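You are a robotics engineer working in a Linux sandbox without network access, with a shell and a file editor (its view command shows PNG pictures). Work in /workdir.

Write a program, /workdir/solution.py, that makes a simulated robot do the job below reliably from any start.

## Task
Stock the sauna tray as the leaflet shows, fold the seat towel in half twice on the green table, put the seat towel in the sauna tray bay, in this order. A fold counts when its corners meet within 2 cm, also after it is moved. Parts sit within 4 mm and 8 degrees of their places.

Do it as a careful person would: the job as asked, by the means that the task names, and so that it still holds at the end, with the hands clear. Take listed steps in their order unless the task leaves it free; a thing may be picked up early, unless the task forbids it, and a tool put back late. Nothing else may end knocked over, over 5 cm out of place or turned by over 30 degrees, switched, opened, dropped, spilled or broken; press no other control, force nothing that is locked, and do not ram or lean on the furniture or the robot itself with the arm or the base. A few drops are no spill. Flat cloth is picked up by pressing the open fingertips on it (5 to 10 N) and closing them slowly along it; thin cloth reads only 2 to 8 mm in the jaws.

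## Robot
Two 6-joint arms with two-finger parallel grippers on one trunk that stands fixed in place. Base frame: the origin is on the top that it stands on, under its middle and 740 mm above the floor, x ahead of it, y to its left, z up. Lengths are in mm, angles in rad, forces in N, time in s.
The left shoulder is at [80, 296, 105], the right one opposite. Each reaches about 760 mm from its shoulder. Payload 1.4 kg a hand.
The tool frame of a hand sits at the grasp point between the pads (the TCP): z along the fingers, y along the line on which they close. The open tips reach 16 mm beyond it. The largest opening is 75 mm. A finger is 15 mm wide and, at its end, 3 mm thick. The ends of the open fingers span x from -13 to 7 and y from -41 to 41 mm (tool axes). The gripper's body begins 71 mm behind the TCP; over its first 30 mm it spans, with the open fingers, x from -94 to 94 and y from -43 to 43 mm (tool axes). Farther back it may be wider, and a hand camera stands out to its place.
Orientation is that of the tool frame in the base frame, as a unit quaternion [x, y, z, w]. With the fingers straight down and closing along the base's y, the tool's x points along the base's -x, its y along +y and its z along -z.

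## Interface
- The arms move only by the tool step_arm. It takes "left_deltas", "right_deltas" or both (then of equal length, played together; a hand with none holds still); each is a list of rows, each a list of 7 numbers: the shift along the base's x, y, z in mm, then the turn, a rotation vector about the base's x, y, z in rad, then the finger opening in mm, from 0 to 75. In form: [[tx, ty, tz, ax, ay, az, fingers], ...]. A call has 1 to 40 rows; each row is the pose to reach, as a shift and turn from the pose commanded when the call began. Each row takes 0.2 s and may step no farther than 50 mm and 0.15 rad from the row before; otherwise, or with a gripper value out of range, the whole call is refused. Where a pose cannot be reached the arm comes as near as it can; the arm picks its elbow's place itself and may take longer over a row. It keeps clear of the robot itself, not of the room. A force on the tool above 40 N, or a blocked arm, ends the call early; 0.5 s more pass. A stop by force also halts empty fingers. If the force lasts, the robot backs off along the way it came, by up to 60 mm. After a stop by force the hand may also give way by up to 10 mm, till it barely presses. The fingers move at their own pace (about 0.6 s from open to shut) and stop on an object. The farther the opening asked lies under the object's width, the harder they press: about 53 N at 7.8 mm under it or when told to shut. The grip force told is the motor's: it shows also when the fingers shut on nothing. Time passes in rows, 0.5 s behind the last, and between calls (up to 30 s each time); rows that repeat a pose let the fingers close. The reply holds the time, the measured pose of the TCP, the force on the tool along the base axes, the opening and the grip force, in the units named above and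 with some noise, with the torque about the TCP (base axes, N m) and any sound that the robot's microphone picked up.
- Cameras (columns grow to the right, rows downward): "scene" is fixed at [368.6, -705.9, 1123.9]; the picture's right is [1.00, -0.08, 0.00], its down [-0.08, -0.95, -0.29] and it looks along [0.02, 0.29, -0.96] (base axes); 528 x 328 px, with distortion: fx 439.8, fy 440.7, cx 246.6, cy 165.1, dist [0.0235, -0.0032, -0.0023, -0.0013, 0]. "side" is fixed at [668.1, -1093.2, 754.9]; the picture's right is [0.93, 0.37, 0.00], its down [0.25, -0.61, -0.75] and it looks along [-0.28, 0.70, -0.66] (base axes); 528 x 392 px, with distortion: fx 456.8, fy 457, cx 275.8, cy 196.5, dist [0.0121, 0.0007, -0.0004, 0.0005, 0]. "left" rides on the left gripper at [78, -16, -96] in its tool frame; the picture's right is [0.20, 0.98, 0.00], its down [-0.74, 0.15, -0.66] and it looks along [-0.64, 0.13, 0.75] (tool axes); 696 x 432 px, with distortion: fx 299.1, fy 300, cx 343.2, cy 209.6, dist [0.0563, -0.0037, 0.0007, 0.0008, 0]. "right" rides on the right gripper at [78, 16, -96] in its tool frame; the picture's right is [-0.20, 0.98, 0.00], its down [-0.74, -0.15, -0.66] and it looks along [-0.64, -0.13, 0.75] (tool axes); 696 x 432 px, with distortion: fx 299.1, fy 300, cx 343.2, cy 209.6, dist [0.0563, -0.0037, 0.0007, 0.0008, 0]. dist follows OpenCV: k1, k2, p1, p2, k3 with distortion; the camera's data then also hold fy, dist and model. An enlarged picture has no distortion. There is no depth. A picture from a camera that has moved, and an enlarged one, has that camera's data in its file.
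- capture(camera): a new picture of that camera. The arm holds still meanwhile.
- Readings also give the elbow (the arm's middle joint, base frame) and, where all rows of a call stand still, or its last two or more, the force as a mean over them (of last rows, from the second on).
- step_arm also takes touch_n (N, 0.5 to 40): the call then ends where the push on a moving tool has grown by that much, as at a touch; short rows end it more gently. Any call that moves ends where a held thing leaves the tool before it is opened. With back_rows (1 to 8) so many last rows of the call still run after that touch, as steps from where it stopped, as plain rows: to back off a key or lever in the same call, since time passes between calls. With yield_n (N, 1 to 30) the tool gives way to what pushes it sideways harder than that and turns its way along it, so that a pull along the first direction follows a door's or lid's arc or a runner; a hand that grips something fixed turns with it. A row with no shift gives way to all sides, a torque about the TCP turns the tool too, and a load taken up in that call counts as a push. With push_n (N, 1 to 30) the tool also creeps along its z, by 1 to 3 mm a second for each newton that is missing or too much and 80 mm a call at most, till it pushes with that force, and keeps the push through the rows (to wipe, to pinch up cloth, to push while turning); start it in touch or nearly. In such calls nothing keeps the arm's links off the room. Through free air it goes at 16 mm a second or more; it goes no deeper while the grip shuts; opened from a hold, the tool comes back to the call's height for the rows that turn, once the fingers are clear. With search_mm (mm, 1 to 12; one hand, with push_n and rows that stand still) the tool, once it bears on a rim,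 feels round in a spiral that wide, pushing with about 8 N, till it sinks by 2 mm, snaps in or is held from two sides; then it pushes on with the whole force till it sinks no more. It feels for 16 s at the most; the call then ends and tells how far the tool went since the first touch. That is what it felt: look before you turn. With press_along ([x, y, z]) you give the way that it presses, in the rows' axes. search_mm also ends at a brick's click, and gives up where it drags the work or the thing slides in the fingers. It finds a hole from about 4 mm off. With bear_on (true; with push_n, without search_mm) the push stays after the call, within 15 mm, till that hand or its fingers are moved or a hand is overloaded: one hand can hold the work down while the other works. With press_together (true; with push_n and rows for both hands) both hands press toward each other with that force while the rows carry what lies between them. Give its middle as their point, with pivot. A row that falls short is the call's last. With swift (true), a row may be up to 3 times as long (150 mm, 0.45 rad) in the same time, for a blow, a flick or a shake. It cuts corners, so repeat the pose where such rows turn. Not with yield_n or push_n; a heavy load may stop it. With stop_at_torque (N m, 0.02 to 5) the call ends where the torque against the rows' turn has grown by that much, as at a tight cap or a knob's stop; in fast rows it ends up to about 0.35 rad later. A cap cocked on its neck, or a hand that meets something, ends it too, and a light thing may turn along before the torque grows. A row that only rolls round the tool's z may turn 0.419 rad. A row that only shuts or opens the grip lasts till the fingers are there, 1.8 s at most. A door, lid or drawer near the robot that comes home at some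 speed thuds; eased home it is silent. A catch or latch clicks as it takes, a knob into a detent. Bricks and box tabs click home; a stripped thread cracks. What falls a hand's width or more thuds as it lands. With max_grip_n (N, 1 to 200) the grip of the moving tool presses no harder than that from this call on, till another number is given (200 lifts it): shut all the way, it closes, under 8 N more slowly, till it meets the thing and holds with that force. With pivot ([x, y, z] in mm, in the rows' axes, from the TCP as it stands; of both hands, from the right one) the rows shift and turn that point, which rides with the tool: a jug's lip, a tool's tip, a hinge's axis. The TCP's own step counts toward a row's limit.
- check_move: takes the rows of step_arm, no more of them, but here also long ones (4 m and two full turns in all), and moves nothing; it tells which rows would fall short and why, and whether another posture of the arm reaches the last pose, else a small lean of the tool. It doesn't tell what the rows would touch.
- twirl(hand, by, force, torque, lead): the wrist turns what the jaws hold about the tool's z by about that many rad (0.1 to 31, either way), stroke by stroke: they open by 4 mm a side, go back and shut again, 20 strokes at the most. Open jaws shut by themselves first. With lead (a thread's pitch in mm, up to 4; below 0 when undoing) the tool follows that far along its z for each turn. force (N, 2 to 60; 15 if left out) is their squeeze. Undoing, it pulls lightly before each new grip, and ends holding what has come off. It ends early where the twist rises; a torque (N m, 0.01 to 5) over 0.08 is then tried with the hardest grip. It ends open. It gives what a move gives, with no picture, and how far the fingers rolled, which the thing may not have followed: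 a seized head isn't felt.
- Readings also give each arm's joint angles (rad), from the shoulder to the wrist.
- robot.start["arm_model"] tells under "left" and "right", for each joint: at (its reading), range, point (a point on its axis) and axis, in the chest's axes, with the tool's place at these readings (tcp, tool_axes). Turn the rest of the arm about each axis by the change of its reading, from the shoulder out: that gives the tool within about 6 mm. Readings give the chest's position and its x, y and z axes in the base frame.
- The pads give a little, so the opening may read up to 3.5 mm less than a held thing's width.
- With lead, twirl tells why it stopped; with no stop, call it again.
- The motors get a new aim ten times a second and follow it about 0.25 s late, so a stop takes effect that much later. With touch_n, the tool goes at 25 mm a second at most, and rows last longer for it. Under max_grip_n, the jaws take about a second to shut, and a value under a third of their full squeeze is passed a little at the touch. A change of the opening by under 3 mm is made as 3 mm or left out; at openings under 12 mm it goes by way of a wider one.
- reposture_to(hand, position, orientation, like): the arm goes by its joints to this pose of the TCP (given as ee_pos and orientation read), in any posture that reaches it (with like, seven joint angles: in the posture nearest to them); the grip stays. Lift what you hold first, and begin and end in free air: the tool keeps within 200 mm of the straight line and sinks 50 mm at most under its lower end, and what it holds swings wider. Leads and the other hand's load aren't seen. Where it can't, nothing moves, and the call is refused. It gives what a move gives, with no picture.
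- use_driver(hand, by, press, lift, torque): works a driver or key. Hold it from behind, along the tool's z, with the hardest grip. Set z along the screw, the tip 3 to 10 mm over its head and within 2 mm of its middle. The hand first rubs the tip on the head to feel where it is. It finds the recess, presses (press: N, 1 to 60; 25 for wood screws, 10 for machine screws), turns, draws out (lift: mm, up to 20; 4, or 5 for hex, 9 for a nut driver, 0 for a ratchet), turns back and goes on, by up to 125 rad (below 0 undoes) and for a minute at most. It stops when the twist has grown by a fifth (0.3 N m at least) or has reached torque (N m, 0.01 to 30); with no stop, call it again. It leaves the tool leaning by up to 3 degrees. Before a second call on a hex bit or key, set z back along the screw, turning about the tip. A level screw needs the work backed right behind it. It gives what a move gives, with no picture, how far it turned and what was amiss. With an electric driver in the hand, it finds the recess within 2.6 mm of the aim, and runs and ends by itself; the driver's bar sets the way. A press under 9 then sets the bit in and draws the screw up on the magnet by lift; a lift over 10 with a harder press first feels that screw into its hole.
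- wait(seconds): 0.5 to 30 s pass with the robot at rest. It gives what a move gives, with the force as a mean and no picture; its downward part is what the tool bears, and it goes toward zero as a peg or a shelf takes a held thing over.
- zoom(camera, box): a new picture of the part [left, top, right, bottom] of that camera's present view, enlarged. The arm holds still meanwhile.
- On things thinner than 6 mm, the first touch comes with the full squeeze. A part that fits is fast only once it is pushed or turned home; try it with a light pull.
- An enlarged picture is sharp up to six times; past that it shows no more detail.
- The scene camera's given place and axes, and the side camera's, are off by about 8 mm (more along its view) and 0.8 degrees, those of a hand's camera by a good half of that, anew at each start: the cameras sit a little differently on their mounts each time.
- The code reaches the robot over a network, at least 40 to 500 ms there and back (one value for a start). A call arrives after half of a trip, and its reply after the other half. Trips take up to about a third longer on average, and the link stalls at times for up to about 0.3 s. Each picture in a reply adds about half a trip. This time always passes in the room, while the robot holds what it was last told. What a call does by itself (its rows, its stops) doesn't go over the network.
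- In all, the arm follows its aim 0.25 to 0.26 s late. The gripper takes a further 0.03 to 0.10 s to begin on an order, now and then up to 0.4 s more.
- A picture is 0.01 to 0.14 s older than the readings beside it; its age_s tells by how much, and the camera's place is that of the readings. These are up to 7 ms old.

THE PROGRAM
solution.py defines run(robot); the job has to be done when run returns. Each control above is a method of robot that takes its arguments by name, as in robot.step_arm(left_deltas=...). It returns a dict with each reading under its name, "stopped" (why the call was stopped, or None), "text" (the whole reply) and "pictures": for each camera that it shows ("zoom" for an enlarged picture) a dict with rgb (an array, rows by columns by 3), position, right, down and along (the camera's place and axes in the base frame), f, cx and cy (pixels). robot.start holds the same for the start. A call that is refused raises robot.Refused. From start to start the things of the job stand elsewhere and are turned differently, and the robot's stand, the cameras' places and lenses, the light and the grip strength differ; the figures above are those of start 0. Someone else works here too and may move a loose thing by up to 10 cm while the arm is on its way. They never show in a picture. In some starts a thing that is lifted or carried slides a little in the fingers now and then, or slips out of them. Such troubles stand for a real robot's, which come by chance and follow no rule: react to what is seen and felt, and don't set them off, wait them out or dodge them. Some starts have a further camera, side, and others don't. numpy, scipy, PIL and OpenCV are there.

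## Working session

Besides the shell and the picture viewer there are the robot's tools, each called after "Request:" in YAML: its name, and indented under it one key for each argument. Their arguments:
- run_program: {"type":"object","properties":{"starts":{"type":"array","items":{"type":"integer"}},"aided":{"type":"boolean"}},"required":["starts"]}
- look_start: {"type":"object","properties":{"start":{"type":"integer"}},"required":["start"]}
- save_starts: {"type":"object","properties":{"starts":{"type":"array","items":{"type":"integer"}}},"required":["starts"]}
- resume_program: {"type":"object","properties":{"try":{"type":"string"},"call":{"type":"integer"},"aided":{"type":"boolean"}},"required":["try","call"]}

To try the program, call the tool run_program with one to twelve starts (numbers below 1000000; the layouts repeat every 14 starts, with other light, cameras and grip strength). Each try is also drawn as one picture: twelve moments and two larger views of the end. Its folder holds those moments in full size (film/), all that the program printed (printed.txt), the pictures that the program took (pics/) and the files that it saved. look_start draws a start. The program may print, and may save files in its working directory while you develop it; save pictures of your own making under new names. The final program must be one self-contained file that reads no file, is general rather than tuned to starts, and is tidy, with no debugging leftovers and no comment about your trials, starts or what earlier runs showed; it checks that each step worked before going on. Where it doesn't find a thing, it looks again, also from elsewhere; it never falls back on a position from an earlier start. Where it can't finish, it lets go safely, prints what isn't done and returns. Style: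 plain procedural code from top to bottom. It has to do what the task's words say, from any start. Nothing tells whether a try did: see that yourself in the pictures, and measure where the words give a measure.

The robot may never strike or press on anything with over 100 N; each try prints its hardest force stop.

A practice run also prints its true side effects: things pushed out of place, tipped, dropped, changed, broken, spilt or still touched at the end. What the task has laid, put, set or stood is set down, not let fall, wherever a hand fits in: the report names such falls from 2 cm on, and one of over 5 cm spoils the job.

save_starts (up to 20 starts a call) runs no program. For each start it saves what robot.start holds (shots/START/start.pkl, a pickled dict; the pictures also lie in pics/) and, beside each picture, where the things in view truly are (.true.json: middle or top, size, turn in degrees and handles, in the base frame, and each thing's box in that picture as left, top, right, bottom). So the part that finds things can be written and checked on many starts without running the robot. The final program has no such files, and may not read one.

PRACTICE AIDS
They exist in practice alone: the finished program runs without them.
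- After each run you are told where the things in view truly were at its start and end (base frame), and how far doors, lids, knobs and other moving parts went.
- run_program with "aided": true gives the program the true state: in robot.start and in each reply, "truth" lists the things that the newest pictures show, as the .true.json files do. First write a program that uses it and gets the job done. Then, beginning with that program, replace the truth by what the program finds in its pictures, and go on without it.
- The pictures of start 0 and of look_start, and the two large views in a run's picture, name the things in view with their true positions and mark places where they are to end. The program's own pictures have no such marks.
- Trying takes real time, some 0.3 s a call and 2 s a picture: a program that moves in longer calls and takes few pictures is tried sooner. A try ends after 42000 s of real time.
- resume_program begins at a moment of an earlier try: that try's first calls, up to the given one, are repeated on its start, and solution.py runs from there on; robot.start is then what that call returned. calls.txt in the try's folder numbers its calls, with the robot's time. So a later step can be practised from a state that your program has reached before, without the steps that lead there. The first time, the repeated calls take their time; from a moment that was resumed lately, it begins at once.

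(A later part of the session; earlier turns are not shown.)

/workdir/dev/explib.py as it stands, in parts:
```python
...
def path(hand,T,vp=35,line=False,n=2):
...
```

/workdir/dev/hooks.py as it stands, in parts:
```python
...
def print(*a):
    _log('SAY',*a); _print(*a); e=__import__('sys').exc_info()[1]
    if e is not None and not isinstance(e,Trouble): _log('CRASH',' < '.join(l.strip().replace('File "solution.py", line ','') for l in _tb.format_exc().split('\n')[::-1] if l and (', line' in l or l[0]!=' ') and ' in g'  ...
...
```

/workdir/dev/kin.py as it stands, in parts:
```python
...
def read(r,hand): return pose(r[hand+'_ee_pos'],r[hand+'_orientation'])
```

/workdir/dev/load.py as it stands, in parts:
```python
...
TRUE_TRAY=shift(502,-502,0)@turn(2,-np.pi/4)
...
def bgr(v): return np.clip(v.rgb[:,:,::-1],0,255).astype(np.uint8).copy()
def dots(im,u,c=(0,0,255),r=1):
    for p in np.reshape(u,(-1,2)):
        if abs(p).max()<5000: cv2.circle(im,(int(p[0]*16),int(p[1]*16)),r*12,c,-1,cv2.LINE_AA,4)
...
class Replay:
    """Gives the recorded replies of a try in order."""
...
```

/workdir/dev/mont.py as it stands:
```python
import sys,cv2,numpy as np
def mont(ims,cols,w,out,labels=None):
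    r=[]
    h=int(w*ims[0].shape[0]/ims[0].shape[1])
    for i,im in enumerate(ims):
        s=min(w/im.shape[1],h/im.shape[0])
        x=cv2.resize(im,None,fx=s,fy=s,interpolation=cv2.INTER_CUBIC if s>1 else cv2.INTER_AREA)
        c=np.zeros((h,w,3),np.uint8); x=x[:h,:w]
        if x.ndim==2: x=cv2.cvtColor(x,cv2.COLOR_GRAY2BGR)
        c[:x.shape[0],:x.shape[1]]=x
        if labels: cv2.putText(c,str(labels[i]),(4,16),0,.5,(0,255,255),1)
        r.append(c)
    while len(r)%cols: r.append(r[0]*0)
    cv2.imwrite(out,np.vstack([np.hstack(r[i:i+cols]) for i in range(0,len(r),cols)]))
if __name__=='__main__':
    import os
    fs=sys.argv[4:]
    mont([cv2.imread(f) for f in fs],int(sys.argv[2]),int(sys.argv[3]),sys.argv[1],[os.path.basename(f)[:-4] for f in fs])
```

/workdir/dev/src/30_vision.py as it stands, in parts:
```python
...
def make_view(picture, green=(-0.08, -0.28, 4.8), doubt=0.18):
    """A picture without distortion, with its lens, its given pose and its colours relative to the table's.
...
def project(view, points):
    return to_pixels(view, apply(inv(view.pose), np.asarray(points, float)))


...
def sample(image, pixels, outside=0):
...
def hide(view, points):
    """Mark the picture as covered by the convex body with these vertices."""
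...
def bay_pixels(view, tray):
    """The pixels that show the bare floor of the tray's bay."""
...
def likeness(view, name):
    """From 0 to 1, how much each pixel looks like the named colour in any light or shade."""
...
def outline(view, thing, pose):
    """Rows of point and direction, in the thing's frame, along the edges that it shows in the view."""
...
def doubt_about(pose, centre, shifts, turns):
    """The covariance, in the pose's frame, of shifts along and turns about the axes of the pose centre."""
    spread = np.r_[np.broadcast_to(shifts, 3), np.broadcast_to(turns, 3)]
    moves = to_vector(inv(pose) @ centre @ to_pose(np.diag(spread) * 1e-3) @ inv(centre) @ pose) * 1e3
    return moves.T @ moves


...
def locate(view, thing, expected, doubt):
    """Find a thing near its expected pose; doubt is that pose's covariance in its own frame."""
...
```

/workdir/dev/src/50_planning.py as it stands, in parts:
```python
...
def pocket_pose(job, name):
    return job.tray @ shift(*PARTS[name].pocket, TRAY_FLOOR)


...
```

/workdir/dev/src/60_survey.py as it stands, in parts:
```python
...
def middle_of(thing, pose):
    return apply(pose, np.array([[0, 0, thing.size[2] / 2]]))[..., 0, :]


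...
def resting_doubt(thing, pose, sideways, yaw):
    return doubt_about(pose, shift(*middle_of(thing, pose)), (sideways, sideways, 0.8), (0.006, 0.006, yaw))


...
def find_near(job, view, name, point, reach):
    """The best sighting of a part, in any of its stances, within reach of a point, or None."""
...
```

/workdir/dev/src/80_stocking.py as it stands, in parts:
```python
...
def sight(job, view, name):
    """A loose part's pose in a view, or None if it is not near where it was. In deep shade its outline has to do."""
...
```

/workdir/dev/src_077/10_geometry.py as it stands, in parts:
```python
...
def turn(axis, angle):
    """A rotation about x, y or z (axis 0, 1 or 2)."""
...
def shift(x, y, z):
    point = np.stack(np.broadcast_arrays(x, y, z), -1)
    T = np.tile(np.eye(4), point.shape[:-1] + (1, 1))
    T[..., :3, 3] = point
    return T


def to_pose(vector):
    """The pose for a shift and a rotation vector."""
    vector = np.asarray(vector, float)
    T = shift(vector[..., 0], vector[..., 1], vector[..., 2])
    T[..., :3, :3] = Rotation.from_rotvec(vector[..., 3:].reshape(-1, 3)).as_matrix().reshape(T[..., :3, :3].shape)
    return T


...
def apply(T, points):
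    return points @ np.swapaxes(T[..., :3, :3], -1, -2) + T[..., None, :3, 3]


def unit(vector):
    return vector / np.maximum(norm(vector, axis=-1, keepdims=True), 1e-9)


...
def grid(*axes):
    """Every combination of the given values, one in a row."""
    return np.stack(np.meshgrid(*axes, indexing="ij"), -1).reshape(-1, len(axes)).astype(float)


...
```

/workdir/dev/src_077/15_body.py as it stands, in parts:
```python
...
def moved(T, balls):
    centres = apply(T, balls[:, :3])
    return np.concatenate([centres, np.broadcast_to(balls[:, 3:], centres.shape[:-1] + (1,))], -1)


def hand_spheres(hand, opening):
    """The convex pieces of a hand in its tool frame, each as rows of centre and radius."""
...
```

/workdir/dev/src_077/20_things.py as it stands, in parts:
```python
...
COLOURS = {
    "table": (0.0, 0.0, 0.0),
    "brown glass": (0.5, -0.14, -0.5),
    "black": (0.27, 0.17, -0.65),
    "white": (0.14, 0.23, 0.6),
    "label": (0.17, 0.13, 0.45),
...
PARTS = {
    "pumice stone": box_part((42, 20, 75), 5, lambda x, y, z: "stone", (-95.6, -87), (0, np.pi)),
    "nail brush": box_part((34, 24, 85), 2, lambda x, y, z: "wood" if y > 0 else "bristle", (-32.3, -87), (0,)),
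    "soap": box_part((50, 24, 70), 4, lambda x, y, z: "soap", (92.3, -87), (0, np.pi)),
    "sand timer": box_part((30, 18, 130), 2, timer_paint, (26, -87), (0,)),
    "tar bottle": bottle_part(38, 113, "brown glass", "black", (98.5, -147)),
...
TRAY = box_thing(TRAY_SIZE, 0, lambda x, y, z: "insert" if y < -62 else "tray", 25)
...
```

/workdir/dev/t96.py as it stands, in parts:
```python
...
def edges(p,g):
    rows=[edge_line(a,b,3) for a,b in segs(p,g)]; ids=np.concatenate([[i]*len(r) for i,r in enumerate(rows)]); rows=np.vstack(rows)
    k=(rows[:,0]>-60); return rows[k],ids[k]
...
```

View /workdir/tmp/m.png

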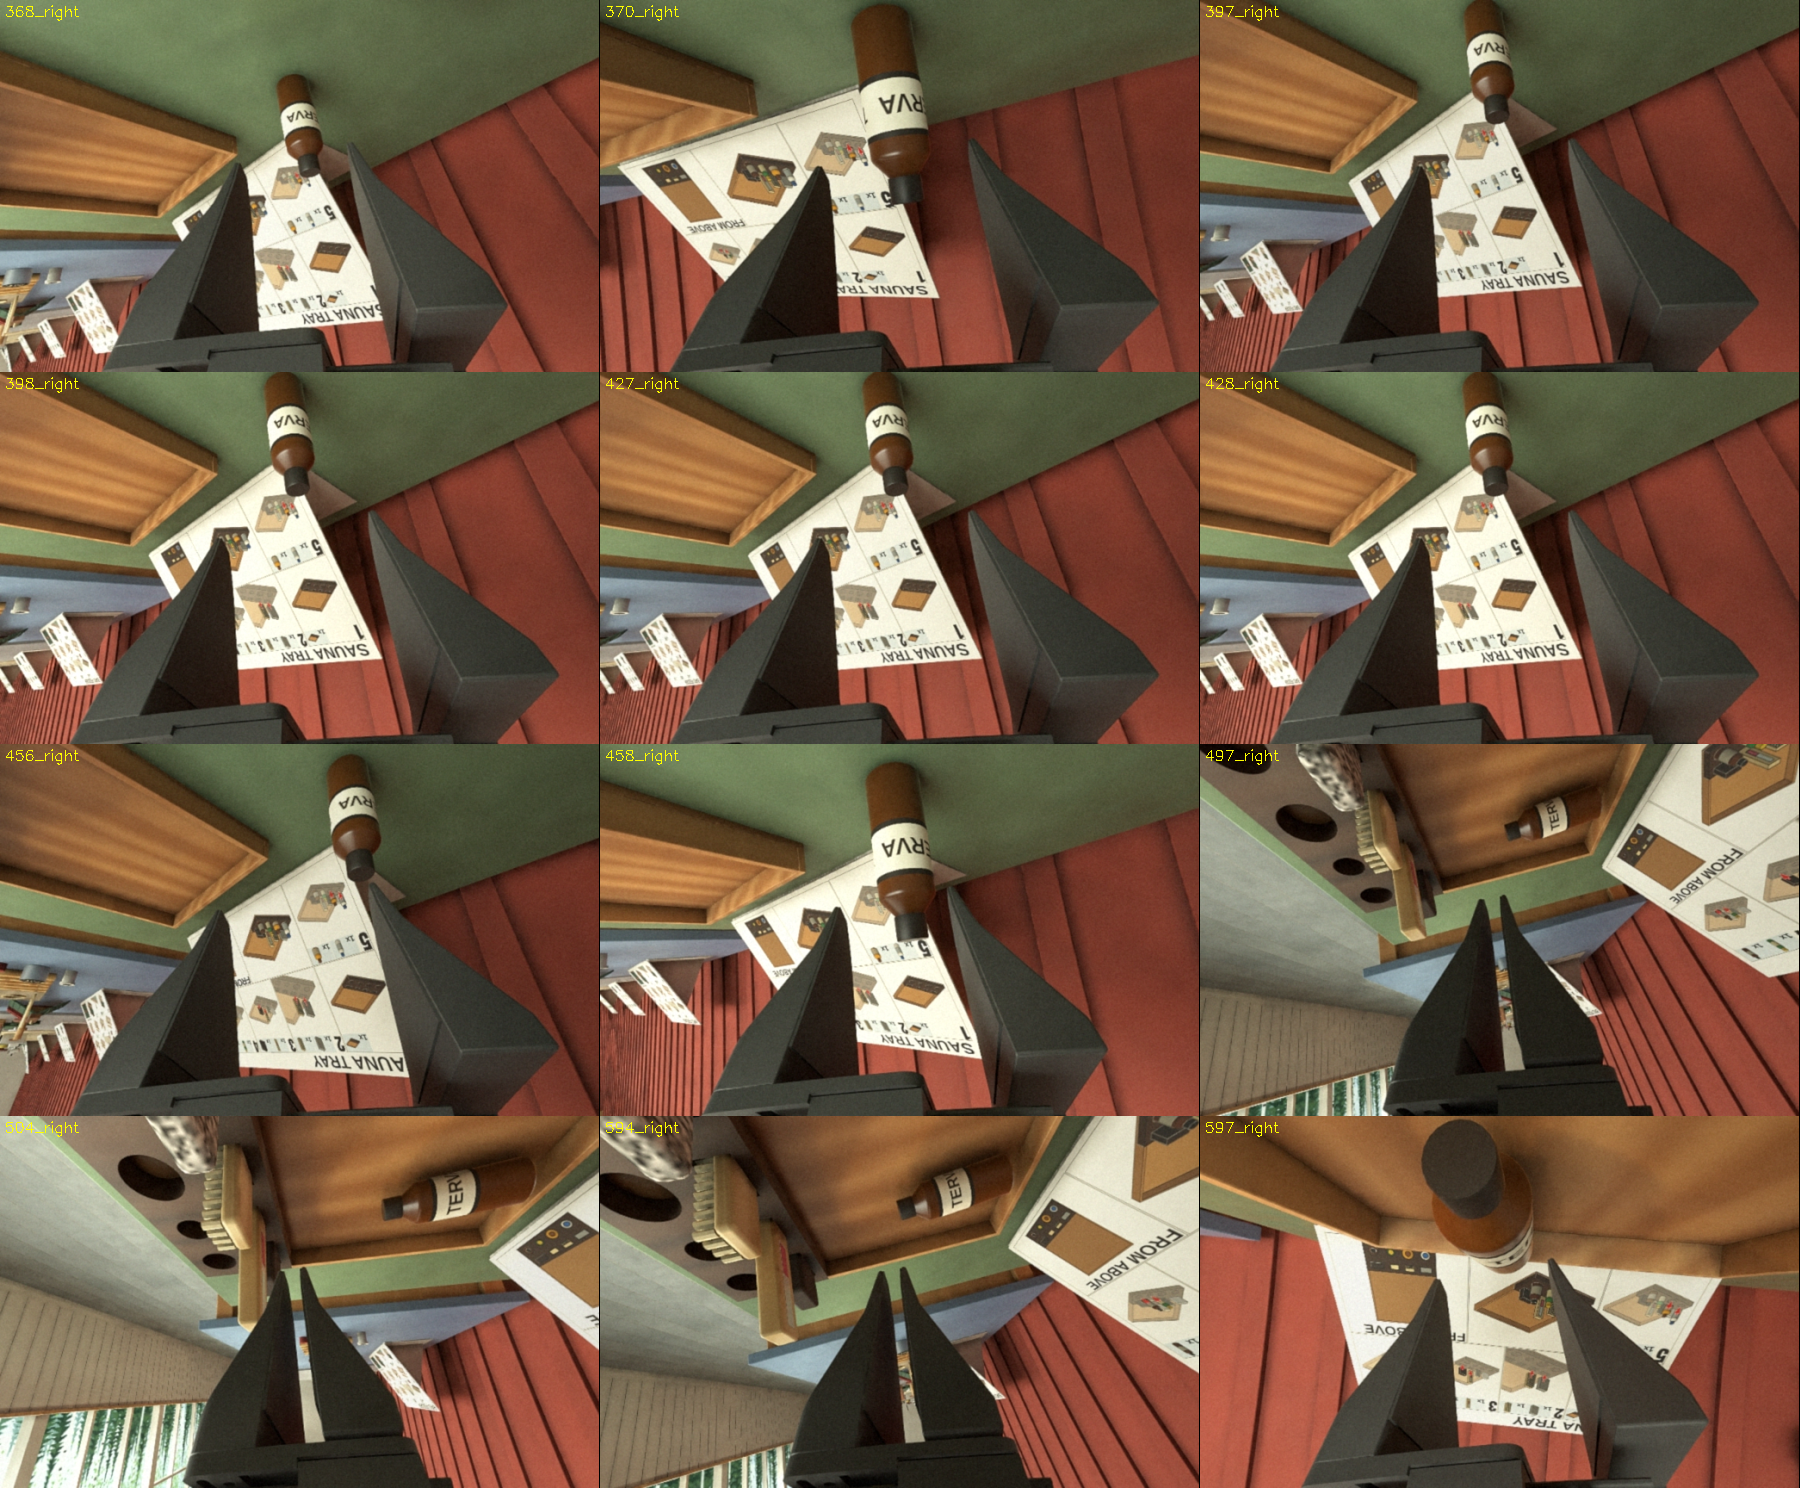

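```bash
cd /workdir && grep -n "def bottle_part" -A16 dev/src/20_things.py; cat > dev/t136.py <<'EOF'
exec(open('/workdir/dev/load.py').read())
D='/workdir/runs/082_start170/pics/'
def P(f): return dict(json.load(open(D+f+'.json')),rgb=cv2.imread(D+f+'.png')[:,:,::-1])
job=Replay('077_start156').job(200); job.tray=TRUE_TRAY; name='tar bottle'; part=PARTS[name]
job.poses={n:pocket_pose(job,n) for n in list(PARTS)[:4]}
g=make_view(P('003_right')).green
up=shift(453,-198,0); ly=shift(596,-461,24)@turn(2,np.radians(142))@turn(0,-np.pi/2)@shift(0,0,-56.5)
import os
cache=pickle.load(open('/workdir/tmp/c170.pkl','rb')) if os.path.exists('/workdir/tmp/c170.pkl') else {}
def V(f,op):
    v=make_view(P(f),g,0.13)
    tool=v.pose@inv(job.arms['right'].mount)
    for balls in hand_spheres('right',op)[:5]:
        b=moved(tool,balls); hide(v,(b[:,None,:3]+(b[:,None,3:]+2.5)*unit(grid(*[(-1,0,1)]*3))).reshape(-1,3))
    if f not in cache:
        best=max((locate(v,TRAY,p,doubt_about(p,v.pose,3,0.012)+1e-8*np.eye(6)) for p in v.pose@to_pose(np.c_[np.zeros((27,3)),grid(*[(-0.04,0,0.04)]*3)])@inv(v.pose)@TRUE_TRAY),key=lambda f:f.share)
        cache[f]=TRUE_TRAY@inv(best.pose)@v.pose; pickle.dump(cache,open('/workdir/tmp/c170.pkl','wb'))
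    v.pose=cache[f]; v.bay=bay_pixels(v,TRUE_TRAY); v.likeness={}; return v
ims=[];labs=[]
for f,op,pose in (('368_right',56,up),('370_right',75,up),('398_right',75,up),('458_right',56,up),('497_right',8,ly),('504_right',8,ly),('594_right',8,ly),('597_right',56,ly),('625_right',56,ly)):
    v=V(f,op); job.poses[name]=pose; v.scale=v.lens[0,0]/norm((v.pose-pose)[:3,3])
    a=locate(v,part,pose,resting_doubt(part,pose,4,0.1)+doubt_about(pose,v.pose,1,0.003)); b=find_near(job,v,name,middle_of(part,pose),16); s=sight(job,v,name)
    print(f,'locate %.2f %.2f'%(a.colour,a.share),middle_of(part,a.pose)-middle_of(part,pose),'near',b and ('%.2f %.2f'%(b.colour,b.share),middle_of(part,b.pose)-middle_of(part,pose)),'sight',None if s is None else middle_of(part,s)-middle_of(part,pose),v.green)
    sk=part.skin; px=project(v,apply(a.pose,sk[:,:3])); fc=((sk[:,3:6]@a.pose[:3,:3].T)*unit(apply(a.pose,sk[:,:3])-v.pose[:3,3])).sum(1)<-0.4
    for i in set(sk[:,7]):
        m=fc&(sk[:,7]==i); n=list(COLOURS)[int(i)]
        if m.any(): print('      ',n,np.median(sample(v.colour,px[m]),0),'like %.2f'%sample(likeness(v,n),px[m]).mean(),'bay %.2f'%sample(np.float32(v.bay),px[m]).mean())
    im=bgr(v); im[v.bay]//=np.uint8([1,1,2]); dots(im,project(v,apply(TRUE_TRAY,TRAY.edges[:,:3])),(0,255,0)); dots(im,project(v,apply(a.pose,outline(v,part,a.pose)[:,:3])))
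    if b: dots(im,project(v,apply(b.pose,outline(v,part,b.pose)[::2,:3])),(255,255,0))
    ims.append(im); labs.append(f)
mont(ims,3,600,'/workdir/tmp/m.png',labs)
EOF
python dev/t136.py
```

```text
69:def bottle_part(width, height, body, cap, pocket):
70-    r, neck, shoulder, label = width / 2, height - 16.0, height - 28.0, (height - 72.0, height - 42.0)
71-    bands = [(0, 0, r, 0, body), (r, 0, r, label[0], body), (r, label[0], r, label[1], "label"),
72-             (r, label[1], r, shoulder, body), (r, shoulder, 10, neck, body),
73-             (10, neck, 10, height, cap), (10, height, 0, height, cap)]
74-    rows = []
75-    for r0, z0, r1, z1, colour in bands:
76-        length = np.hypot(r1 - r0, z1 - z0)
77-        count = int(np.ceil(length / 10))
78-        for share, angle in grid((np.arange(count) + 0.5) / count, np.arange(10) * np.pi / 5):
79-            radius, out = r0 + share * (r1 - r0), np.array([np.cos(angle), np.sin(angle)])
80-            rows.append([*radius * out, z0 + share * (z1 - z0), *out * (z1 - z0) / length, (r0 - r1) / length,
81-                         radius * np.pi / 5 * length / count, COLOUR_INDEX[colour]])
82-    pieces = [rings([(r - 1, 0), (r, 1), (r, shoulder), (10, neck)]), rings([(10, neck), (10, height)])]
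83-    return SimpleNamespace(size=np.array([width, width, height], float), round=True, pieces=pieces, edges=None,
84-                           skin=np.array(rows), pocket=pocket, turns=np.arange(24) * np.pi / 12)
85-
368_right locate 0.17 0.65 [-0.12  0.67  0.34] near ('0.16 0.55', array([ 2.19,  0.52, -0.37])) sight [-0.12  0.67  0.34] [ 0.   -0.11  4.47]
       brown glass [ 0.4  -0.46 -0.47] like 0.35 bay 0.00
       black [ 0.15 -0.08 -0.31] like 0.09 bay 0.00
       label [ 0.02 -0.06  0.54] like 0.24 bay 0.00
370_right locate 0.11 0.62 [-0.05 -5.74 -0.63] near ('0.07 0.42', array([ 17.14,   4.54, -37.25])) sight [-0.05 -5.74 -0.63] [ 0.01 -0.13  4.38]
       brown glass [ 0.42 -0.53 -0.42] like 0.37 bay 0.00
       black [ 0.05 -0.06 -0.62] like 0.08 bay 0.00
       label [-0.01 -0.02  1.05] like 0.13 bay 0.00
398_right locate 0.13 0.61 [-0.02  0.88  0.45] near ('0.13 0.61', array([0.24, 0.97, 0.18])) sight None [ 0.   -0.11  4.5 ]
       brown glass [ 0.41 -0.46 -0.54] like 0.32 bay 0.00
       black [ 0.18 -0.08 -0.47] like 0.11 bay 0.00
       label [ 0.02 -0.07  0.64] like 0.24 bay 0.00
458_right locate 0.21 0.27 [ 0.04 -4.29 -0.27] near ('0.22 0.23', array([ 2.52, -4.  , -0.29])) sight [-0.63  0.74 -0.12] [ 0.   -0.13  4.38]
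       brown glass [ 0.41 -0.5  -0.26] like 0.32 bay 0.00
       black [ 0.04 -0.    0.06] like 0.07 bay 0.00
       label [ 0.   -0.02  1.1 ] like 0.42 bay 0.00
497_right locate -0.09 0.55 [6.02 7.56 0.73] near ('0.05 0.31', array([ -6.29, -17.17,   0.25])) sight [ 1.72 -0.64 -0.51] [ 0.01 -0.11  5.1 ]
       brown glass [ 0.5  -0.49 -1.36] like 0.18 bay 0.00
       black [ 0.13 -0.09 -1.35] like 0.07 bay 0.00
       label [ 0.16 -0.15 -0.49] like 0.06 bay 0.00
504_right locate 0.01 0.31 [ 9.64 -6.25  2.32] near ('0.08 0.26', array([-9.92, 12.61,  0.22])) sight [ 2.12 -0.86 -0.61] [-0.   -0.11  5.16]
       brown glass [ 0.44 -0.4  -1.29] like 0.35 bay 0.08
       black [ 0.14 -0.08 -1.2 ] like 0.07 bay 0.17
       label [ 0.1  -0.11 -0.09] like 0.11 bay 0.00
594_right locate -0.08 0.53 [5.09 6.28 0.78] near ('0.02 0.31', array([-15.66,   2.47,   0.1 ])) sight [ 1.86 -1.   -0.75] [ 0.01 -0.11  5.14]
       brown glass [ 0.49 -0.48 -1.35] like 0.17 bay 0.00
       black [ 0.15 -0.11 -1.37] like 0.07 bay 0.00
       label [ 0.17 -0.18 -0.51] like 0.07 bay 0.00
597_right locate 0.04 0.25 [-4.09 -0.52  0.32] near ('0.17 0.17', array([-13.41,   9.41,  -0.09])) sight None [ 0.02 -0.12  4.54]
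       brown glass [ 0.4  -0.41 -0.5 ] like 0.40 bay 0.00
       black [ 0.28 -0.26 -0.65] like 0.04 bay 0.00
625_right locate -0.00 0.45 [ 4.43 -1.98  0.84] near ('0.06 0.32', array([ -9.55, -16.76,   0.29])) sight [ 2.75 -0.89 -0.06] [ 0.02 -0.12  5.11]
       brown glass [ 0.52 -0.51 -1.27] like 0.18 bay 0.00
       black [ 0.12 -0.12 -1.42] like 0.04 bay 0.00
       label [ 0.06 -0.08 -0.01] like 0.13 bay 0.00
```

View /workdir/tmp/m.png

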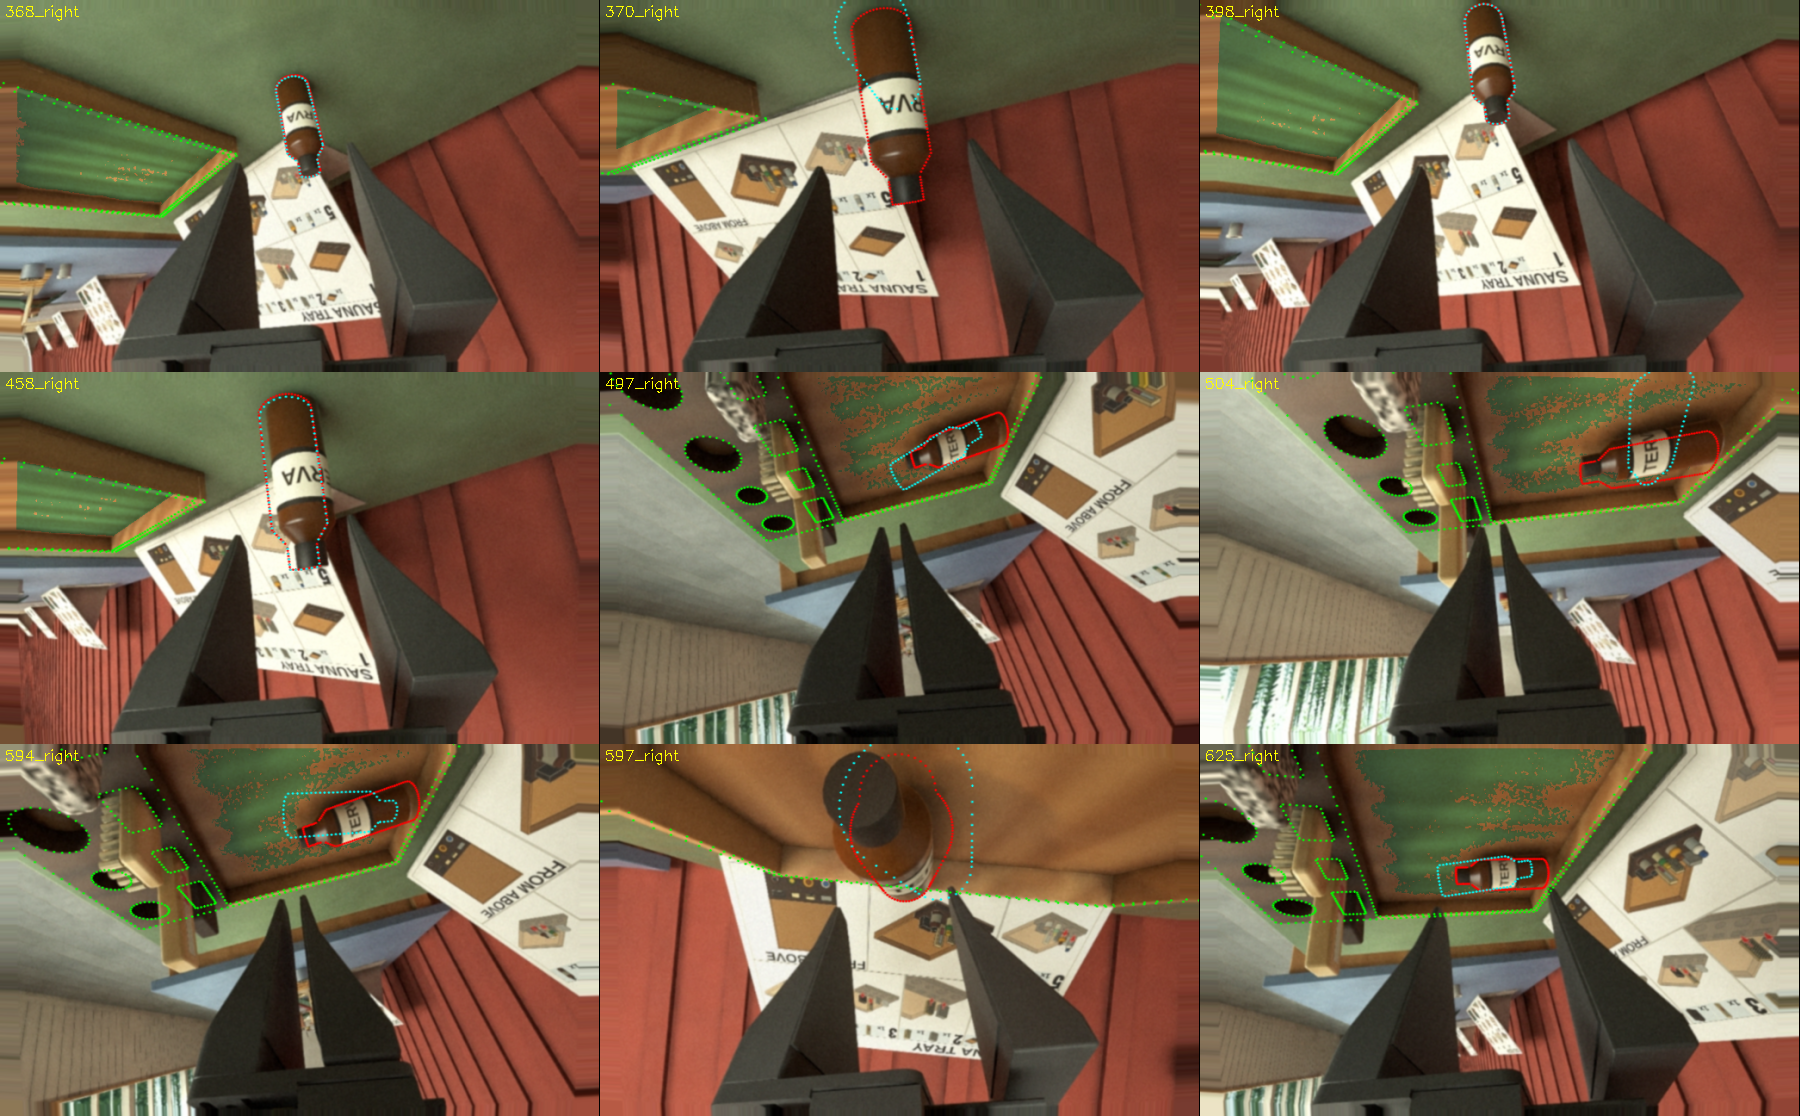

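```bash
cd /workdir && grep -n "cameras" dev/src/*.py | cut -c1-190; ls shots | wc -l; cat > dev/t137.py <<'EOF'
exec(open('/workdir/dev/load.py').read())
rows=[];ims=[];labs=[]
for D in sorted(glob.glob('/workdir/runs/0[78][072]_*/pics/'))+sorted(glob.glob('/workdir/shots/*/pics/')):
    out=[]
    for c in ('scene','left','right'):
        f=glob.glob(D+'000_%s.png'%c)
        if not f: continue
        p=dict(json.load(open(f[0][:-3]+'json')),rgb=cv2.imread(f[0])[:,:,::-1]); v=make_view(p)
        fing=np.median((v.colour+v.green)[380:425,150:400].reshape(-1,3),0)
        out.append('%s %5.2f %5.2f %3.1f %2.0f%%'%(c[0],*v.green,100*(norm(v.colour[...,:2],axis=2)<0.08).mean())+('' if c=='scene' else ' f %5.2f %5.2f'%tuple(fing[:2])))
        if c=='right' and (v.green[1]>-0.2 or len(ims)<2): ims.append(bgr(v)); labs.append(D.split('/')[3])
    print(D.split('/')[3][-8:].ljust(8),' | '.join(out))
mont(ims[:6],3,500,'/workdir/tmp/m.png',labs)
EOF
python dev/t137.py
```

```text
dev/src/40_arms.py:3:# ---------------------------------------------------------------- the real arms and their cameras
dev/src/40_arms.py:139:    whole = job.cameras[camera]
dev/src/50_planning.py:135:def outlook(cameras, points):
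dev/src/50_planning.py:136:    """How well hand cameras see the points: all of them past the shut fingers, and from steeply above."""
dev/src/50_planning.py:137:    x, y, z = np.moveaxis(apply(inv(cameras), points), -1, 0)
dev/src/50_planning.py:140:    return seen.mean(1) + seen.min(1) + unit(cameras[:, None, :3, 3] - points)[..., 2].mean(1)
dev/src/60_survey.py:325:        cameras = np.array([true_links(job, hand, q)[3] @ mount(job, hand) for hand, q, _ in shots])[which]
dev/src/60_survey.py:326:        turned = (cameras[..., :3, :3] @ rays)[..., 0]
dev/src/60_survey.py:327:        normals = np.cross(unit(np.diff(cameras[..., :3, 3], axis=1)), turned)
dev/src/60_survey.py:343:    """Learn where the left hand truly is from what both cameras see round a point."""
dev/src/60_survey.py:352:    raise Trouble("the two hand cameras do not agree")
dev/src/60_survey.py:380:    job = SimpleNamespace(robot=robot, reading=robot.start, arms={}, cameras={}, poses={}, fixtures={},
dev/src/60_survey.py:383:        job.cameras[camera] = make_view(robot.capture(camera=camera)["pictures"][camera])
dev/src/60_survey.py:384:    job.scene_pose = job.cameras["scene"].pose
dev/src/60_survey.py:386:        given = inv(links(hand, joints_now(job, hand))[3]) @ job.cameras[hand].pose
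34
start144 s -0.12 -0.25 4.7 11% | l -0.11 -0.22 5.0 39% f  0.01 -0.04 | r -0.11 -0.26 4.7 31% f  0.01 -0.03
start145 s -0.16 -0.19 4.7 33% | l -0.15 -0.22 5.0 32% f -0.03 -0.01 | r -0.20 -0.23 4.8 24% f -0.05  0.02
start146 s -0.15 -0.26 4.7 17% | l -0.06 -0.27 4.9 43% f  0.06 -0.07 | r -0.05 -0.31 4.8 32% f  0.06 -0.07
start147 s -0.10 -0.31 4.5 26% | l -0.09 -0.30 5.2 37% f -0.00 -0.09 | r -0.15 -0.30 4.9 16% f -0.00 -0.05
start148 s -0.07 -0.27 4.8 25% | l -0.05 -0.25 5.2 40% f  0.05 -0.06 | r -0.11 -0.27 4.9 31% f -0.00 -0.02
start149 s -0.10 -0.29 4.8 28% | l -0.12 -0.25 5.0 40% f -0.04 -0.02 | r -0.05 -0.29 4.6 24% f  0.02 -0.05
start150 s -0.11 -0.32 4.7 30% | l -0.04 -0.34 4.9 32% f  0.08 -0.15 | r -0.14 -0.26 4.6 18% f  0.02 -0.04
start151 s -0.11 -0.24 4.7 26% | l -0.11 -0.19 4.9 35% f -0.00 -0.01 | r -0.17 -0.25 4.6 17% f -0.02 -0.02
start152 s -0.12 -0.30 4.7 29% | l -0.05 -0.30 4.9 39% f  0.11 -0.07 | r -0.06 -0.32 4.6 24% f  0.07 -0.06
start153 s -0.07 -0.28 4.7 29% | l -0.02 -0.31 4.9 41% f  0.08 -0.07 | r -0.11 -0.30 4.7 20% f  0.03 -0.05
start154 s -0.10 -0.31 4.6 27% | l -0.05 -0.13 5.1 41% f  0.05  0.06 | r -0.15 -0.27 4.8 18% f -0.01 -0.03
start155 s -0.19 -0.22 4.7 17% | l -0.16 -0.18 5.0 40% f -0.07  0.03 | r -0.22 -0.22 4.8 18% f -0.06  0.03
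start156 s -0.09 -0.30 4.6 18% | l -0.08 -0.23 5.1 39% f  0.01 -0.03 | r -0.16 -0.26 4.4 17% f -0.03 -0.02
start157 s -0.14 -0.27 4.5 30% | l -0.08 -0.26 5.0 38% f  0.00 -0.05 | r -0.11 -0.28 4.6 18% f  0.03 -0.05
start158 s -0.16 -0.26 4.5 26% | l -0.15 -0.19 5.0 40% f -0.06  0.02 | r -0.14 -0.23 4.7 34% f -0.05  0.01
start159 s -0.12 -0.29 4.7 14% | l -0.08 -0.28 5.0 36% f  0.01 -0.06 | r -0.11 -0.31 4.8 22% f  0.03 -0.07
start160 s -0.11 -0.32 4.8 25% | l -0.08 -0.28 5.1 42% f  0.02 -0.08 | r -0.06 -0.34 4.7 35% f  0.06 -0.10
start161 s -0.21 -0.21 4.6 20% | l -0.10 -0.23 4.8 37% f  0.02 -0.03 | r -0.15 -0.25 4.6 17% f  0.00 -0.01
start162 s -0.09 -0.31 4.6 15% | l -0.08 -0.30 5.0 39% f  0.01 -0.09 | r -0.11 -0.32 4.7 30% f -0.02 -0.07
start163 s -0.14 -0.23 4.7 21% | l -0.09 -0.23 5.2 42% f  0.01 -0.03 | r -0.11 -0.23 4.5 23% f -0.02  0.01
start164 s -0.09 -0.29 4.6 31% | l -0.05 -0.26 5.1 38% f  0.07 -0.07 | r -0.09 -0.28 5.0 17% f  0.06 -0.05
start165 s -0.16 -0.26 4.6 30% | l -0.12 -0.23 5.0 36% f -0.02 -0.01 | r -0.21 -0.26 4.7 16% f -0.06 -0.01
start168 s -0.12 -0.29 4.7 25% | l -0.09 -0.24 5.0 38% f  0.02 -0.05 | r -0.12 -0.28 4.6 19% f  0.02 -0.05
start169 s -0.14 -0.22 4.6 16% | l -0.13 -0.21 5.0 40% f -0.02 -0.01 | r -0.17 -0.21 4.7 19% f -0.03  0.04
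start152 
start166 s -0.10 -0.31 4.7 28% | l -0.08 -0.28 4.9 39% f  0.02 -0.06 | r -0.04 -0.32 4.6 26% f  0.03 -0.07
start167 s -0.10 -0.28 4.6 30% | l -0.10 -0.25 5.1 44% f  0.01 -0.05 | r -0.11 -0.29 4.6 22% f  0.03 -0.05
start170 s -0.11 -0.32 4.7 20% | l -0.08 -0.30 5.0 43% f -0.00 -0.09 | r -0.02 -0.11 5.2 56% f -0.01 -0.11
start171 s -0.09 -0.25 4.7 20% | l -0.08 -0.24 5.0 41% f  0.02 -0.03 | r -0.13 -0.26 5.0 17% f  0.02 -0.02
start172 s -0.08 -0.31 4.6 31% | l -0.05 -0.29 5.0 39% f  0.06 -0.08 | r -0.05 -0.31 4.6 33% f  0.05 -0.06
start173 s -0.17 -0.28 4.8 30% | l -0.11 -0.25 5.2 34% f -0.00 -0.08 | r -0.18 -0.28 4.8 25% f -0.04 -0.04
start175 s -0.10 -0.28 4.6 12% | l -0.09 -0.25 5.0 38% f  0.03 -0.06 | r -0.13 -0.28 4.6 18% f  0.02 -0.05
start177 s -0.13 -0.26 4.8 20% | l -0.09 -0.23 5.3 43% f  0.02 -0.04 | r -0.05 -0.28 4.5 23% f  0.04 -0.04
0        s -0.06 -0.29 4.8 28% | l -0.08 -0.27 5.0 39% f  0.05 -0.03 | r -0.13 -0.25 5.0 16% f  0.03 -0.01
1        s -0.14 -0.29 4.4 22% | l -0.13 -0.25 5.0 39% f -0.03 -0.04 | r -0.18 -0.27 4.8 18% f -0.03 -0.02
10       s -0.12 -0.28 4.6 25% | l -0.10 -0.24 5.0 37% f  0.01 -0.05 | r -0.12 -0.28 4.5 18% f  0.02 -0.05
11       s -0.10 -0.27 4.5 26% | l -0.07 -0.28 5.0 37% f  0.01 -0.05 | r -0.15 -0.30 4.6 17% f -0.01 -0.09
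112      s -0.10 -0.27 4.7 22% | l -0.07 -0.25 5.1 42% f  0.56 -0.18 | r -0.14 -0.27 4.9 17% f  0.01 -0.04
113      s -0.07 -0.34 4.7 26% | l -0.02 -0.32 5.0 37% f  0.12 -0.11 | r -0.09 -0.34 4.8 19% f  0.06 -0.10
114      s -0.05 -0.33 4.6 33% | l -0.05 -0.27 5.1 43% f  0.41 -0.14 | r -0.07 -0.34 4.7 18% f  0.07 -0.11
115      s -0.08 -0.25 4.7 30% | l -0.02 -0.28 5.1 41% f  0.09 -0.07 | r -0.09 -0.27 4.8 17% f  0.07 -0.02
116      s -0.09 -0.30 4.7 27% | l -0.08 -0.29 4.9 39% f  0.66 -0.20 | r -0.11 -0.29 4.9 35% f  0.00 -0.05
117      s -0.11 -0.34 4.8 34% | l -0.08 -0.28 5.0 38% f  0.11 -0.09 | r -0.11 -0.32 4.9 22% f  0.05 -0.10
118      s -0.16 -0.27 4.7 25% | l -0.07 -0.25 5.0 40% f  0.02 -0.04 | r -0.07 -0.31 4.8 32% f  0.02 -0.05
119      s -0.08 -0.33 4.6 12% | l  0.07 -0.35 5.0 38% f  0.15 -0.13 | r -0.14 -0.32 4.8 15% f  0.01 -0.07
12       s -0.10 -0.24 4.7 20% | l -0.11 -0.23 5.0 42% f -0.02 -0.01 | r -0.04 -0.29 4.6 27% f  0.04 -0.04
120      s -0.17 -0.20 4.7 24% | l -0.02 -0.28 5.1 39% f  0.09 -0.09 | r -0.16 -0.24 4.7 27% f -0.06  0.01
121      s -0.12 -0.31 4.9 22% | l -0.03 -0.34 4.9 38% f  0.07 -0.11 | r -0.04 -0.33 4.8 23% f  0.02 -0.10
122      s -0.13 -0.25 4.7 24% | l -0.05 -0.24 4.9 40% f  0.05 -0.04 | r -0.11 -0.26 4.7 17% f  0.04 -0.02
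123      s -0.08 -0.33 4.5 31% | l -0.06 -0.31 4.9 31% f  0.06 -0.11 | r -0.13 -0.29 4.5 17% f  0.02 -0.07
124      s -0.20 -0.24 4.6 22% | l -0.06 -0.29 4.9 40% f  0.34 -0.12 | r -0.08 -0.27 4.5 26% f -0.01 -0.02
125      s -0.10 -0.30 4.7 25% | l -0.09 -0.26 5.1 41% f  0.04 -0.05 | r -0.08 -0.31 4.9 21% f  0.12 -0.19
126      s -0.15 -0.24 4.8 13% | l -0.08 -0.25 5.0 40% f  0.00 -0.02 | r -0.10 -0.31 4.9 17% f  0.06 -0.07
127      s -0.13 -0.22 4.8 19% | l -0.05 -0.26 5.0 39% f  0.07 -0.09 | r -0.13 -0.29 4.8 19% f  0.01 -0.05
128      s -0.09 -0.30 4.5 15% | l -0.10 -0.29 4.9 38% f  0.01 -0.07 | r -0.15 -0.31 4.5 18% f -0.01 -0.06
129      s -0.12 -0.28 4.6 34% | l -0.12 -0.27 5.0 39% f  0.02 -0.07 | r -0.15 -0.28 4.6 18% f -0.00 -0.03
13       s -0.09 -0.32 4.4 23% | l -0.08 -0.27 5.0 39% f  0.05 -0.06 | r -0.13 -0.29 4.5 20% f  0.02 -0.05
130      s -0.12 -0.26 4.8 29% | l -0.07 -0.25 5.2 39% f  0.04 -0.06 | r -0.12 -0.26 5.1 31% f -0.02 -0.01
131      s -0.08 -0.32 4.8 31% | l -0.04 -0.31 5.1 31% f  0.08 -0.12 | r -0.07 -0.33 4.7 22% f  0.09 -0.09
2        s -0.09 -0.30 4.6 32% | l -0.07 -0.27 5.1 43% f  0.69 -0.19 | r -0.16 -0.26 4.6 18% f -0.02 -0.03
3        s -0.09 -0.30 4.7 25% | l -0.08 -0.27 5.0 38% f  0.04 -0.09 | r -0.12 -0.29 4.7 19% f  0.03 -0.07
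4        s -0.18 -0.26 4.7 15% | l -0.16 -0.20 4.9 39% f -0.02  0.02 | r -0.12 -0.25 4.8 34% f -0.02 -0.00
5        s -0.09 -0.29 4.6 29% | l -0.05 -0.27 5.0 36% f  0.04 -0.06 | r -0.09 -0.29 4.7 24% f  0.06 -0.05
6        s -0.12 -0.25 4.8 25% | l -0.06 -0.25 5.1 39% f  0.08 -0.10 | r -0.12 -0.27 4.8 32% f  0.00 -0.04
7        s -0.20 -0.24 4.7 27% | l -0.03 -0.28 5.1 37% f  0.08 -0.10 | r -0.12 -0.30 4.8 17% f  0.03 -0.07
8        s -0.16 -0.28 4.7 20% | l -0.09 -0.27 5.0 40% f  0.00 -0.07 | r -0.12 -0.27 4.8 28% f -0.01 -0.03
9        s -0.10 -0.30 4.8 27% | l -0.03 -0.29 5.1 42% f  0.06 -0.07 | r -0.07 -0.28 4.5 23% f  0.01 -0.04
numpy/_core/fromnumeric.py:3860: RuntimeWarning: Mean of empty slice.
  return _methods._mean(a, axis=axis, dtype=dtype,
numpy/_core/_methods.py:136: RuntimeWarning: invalid value encountered in divide
  ret = um.true_divide(
```

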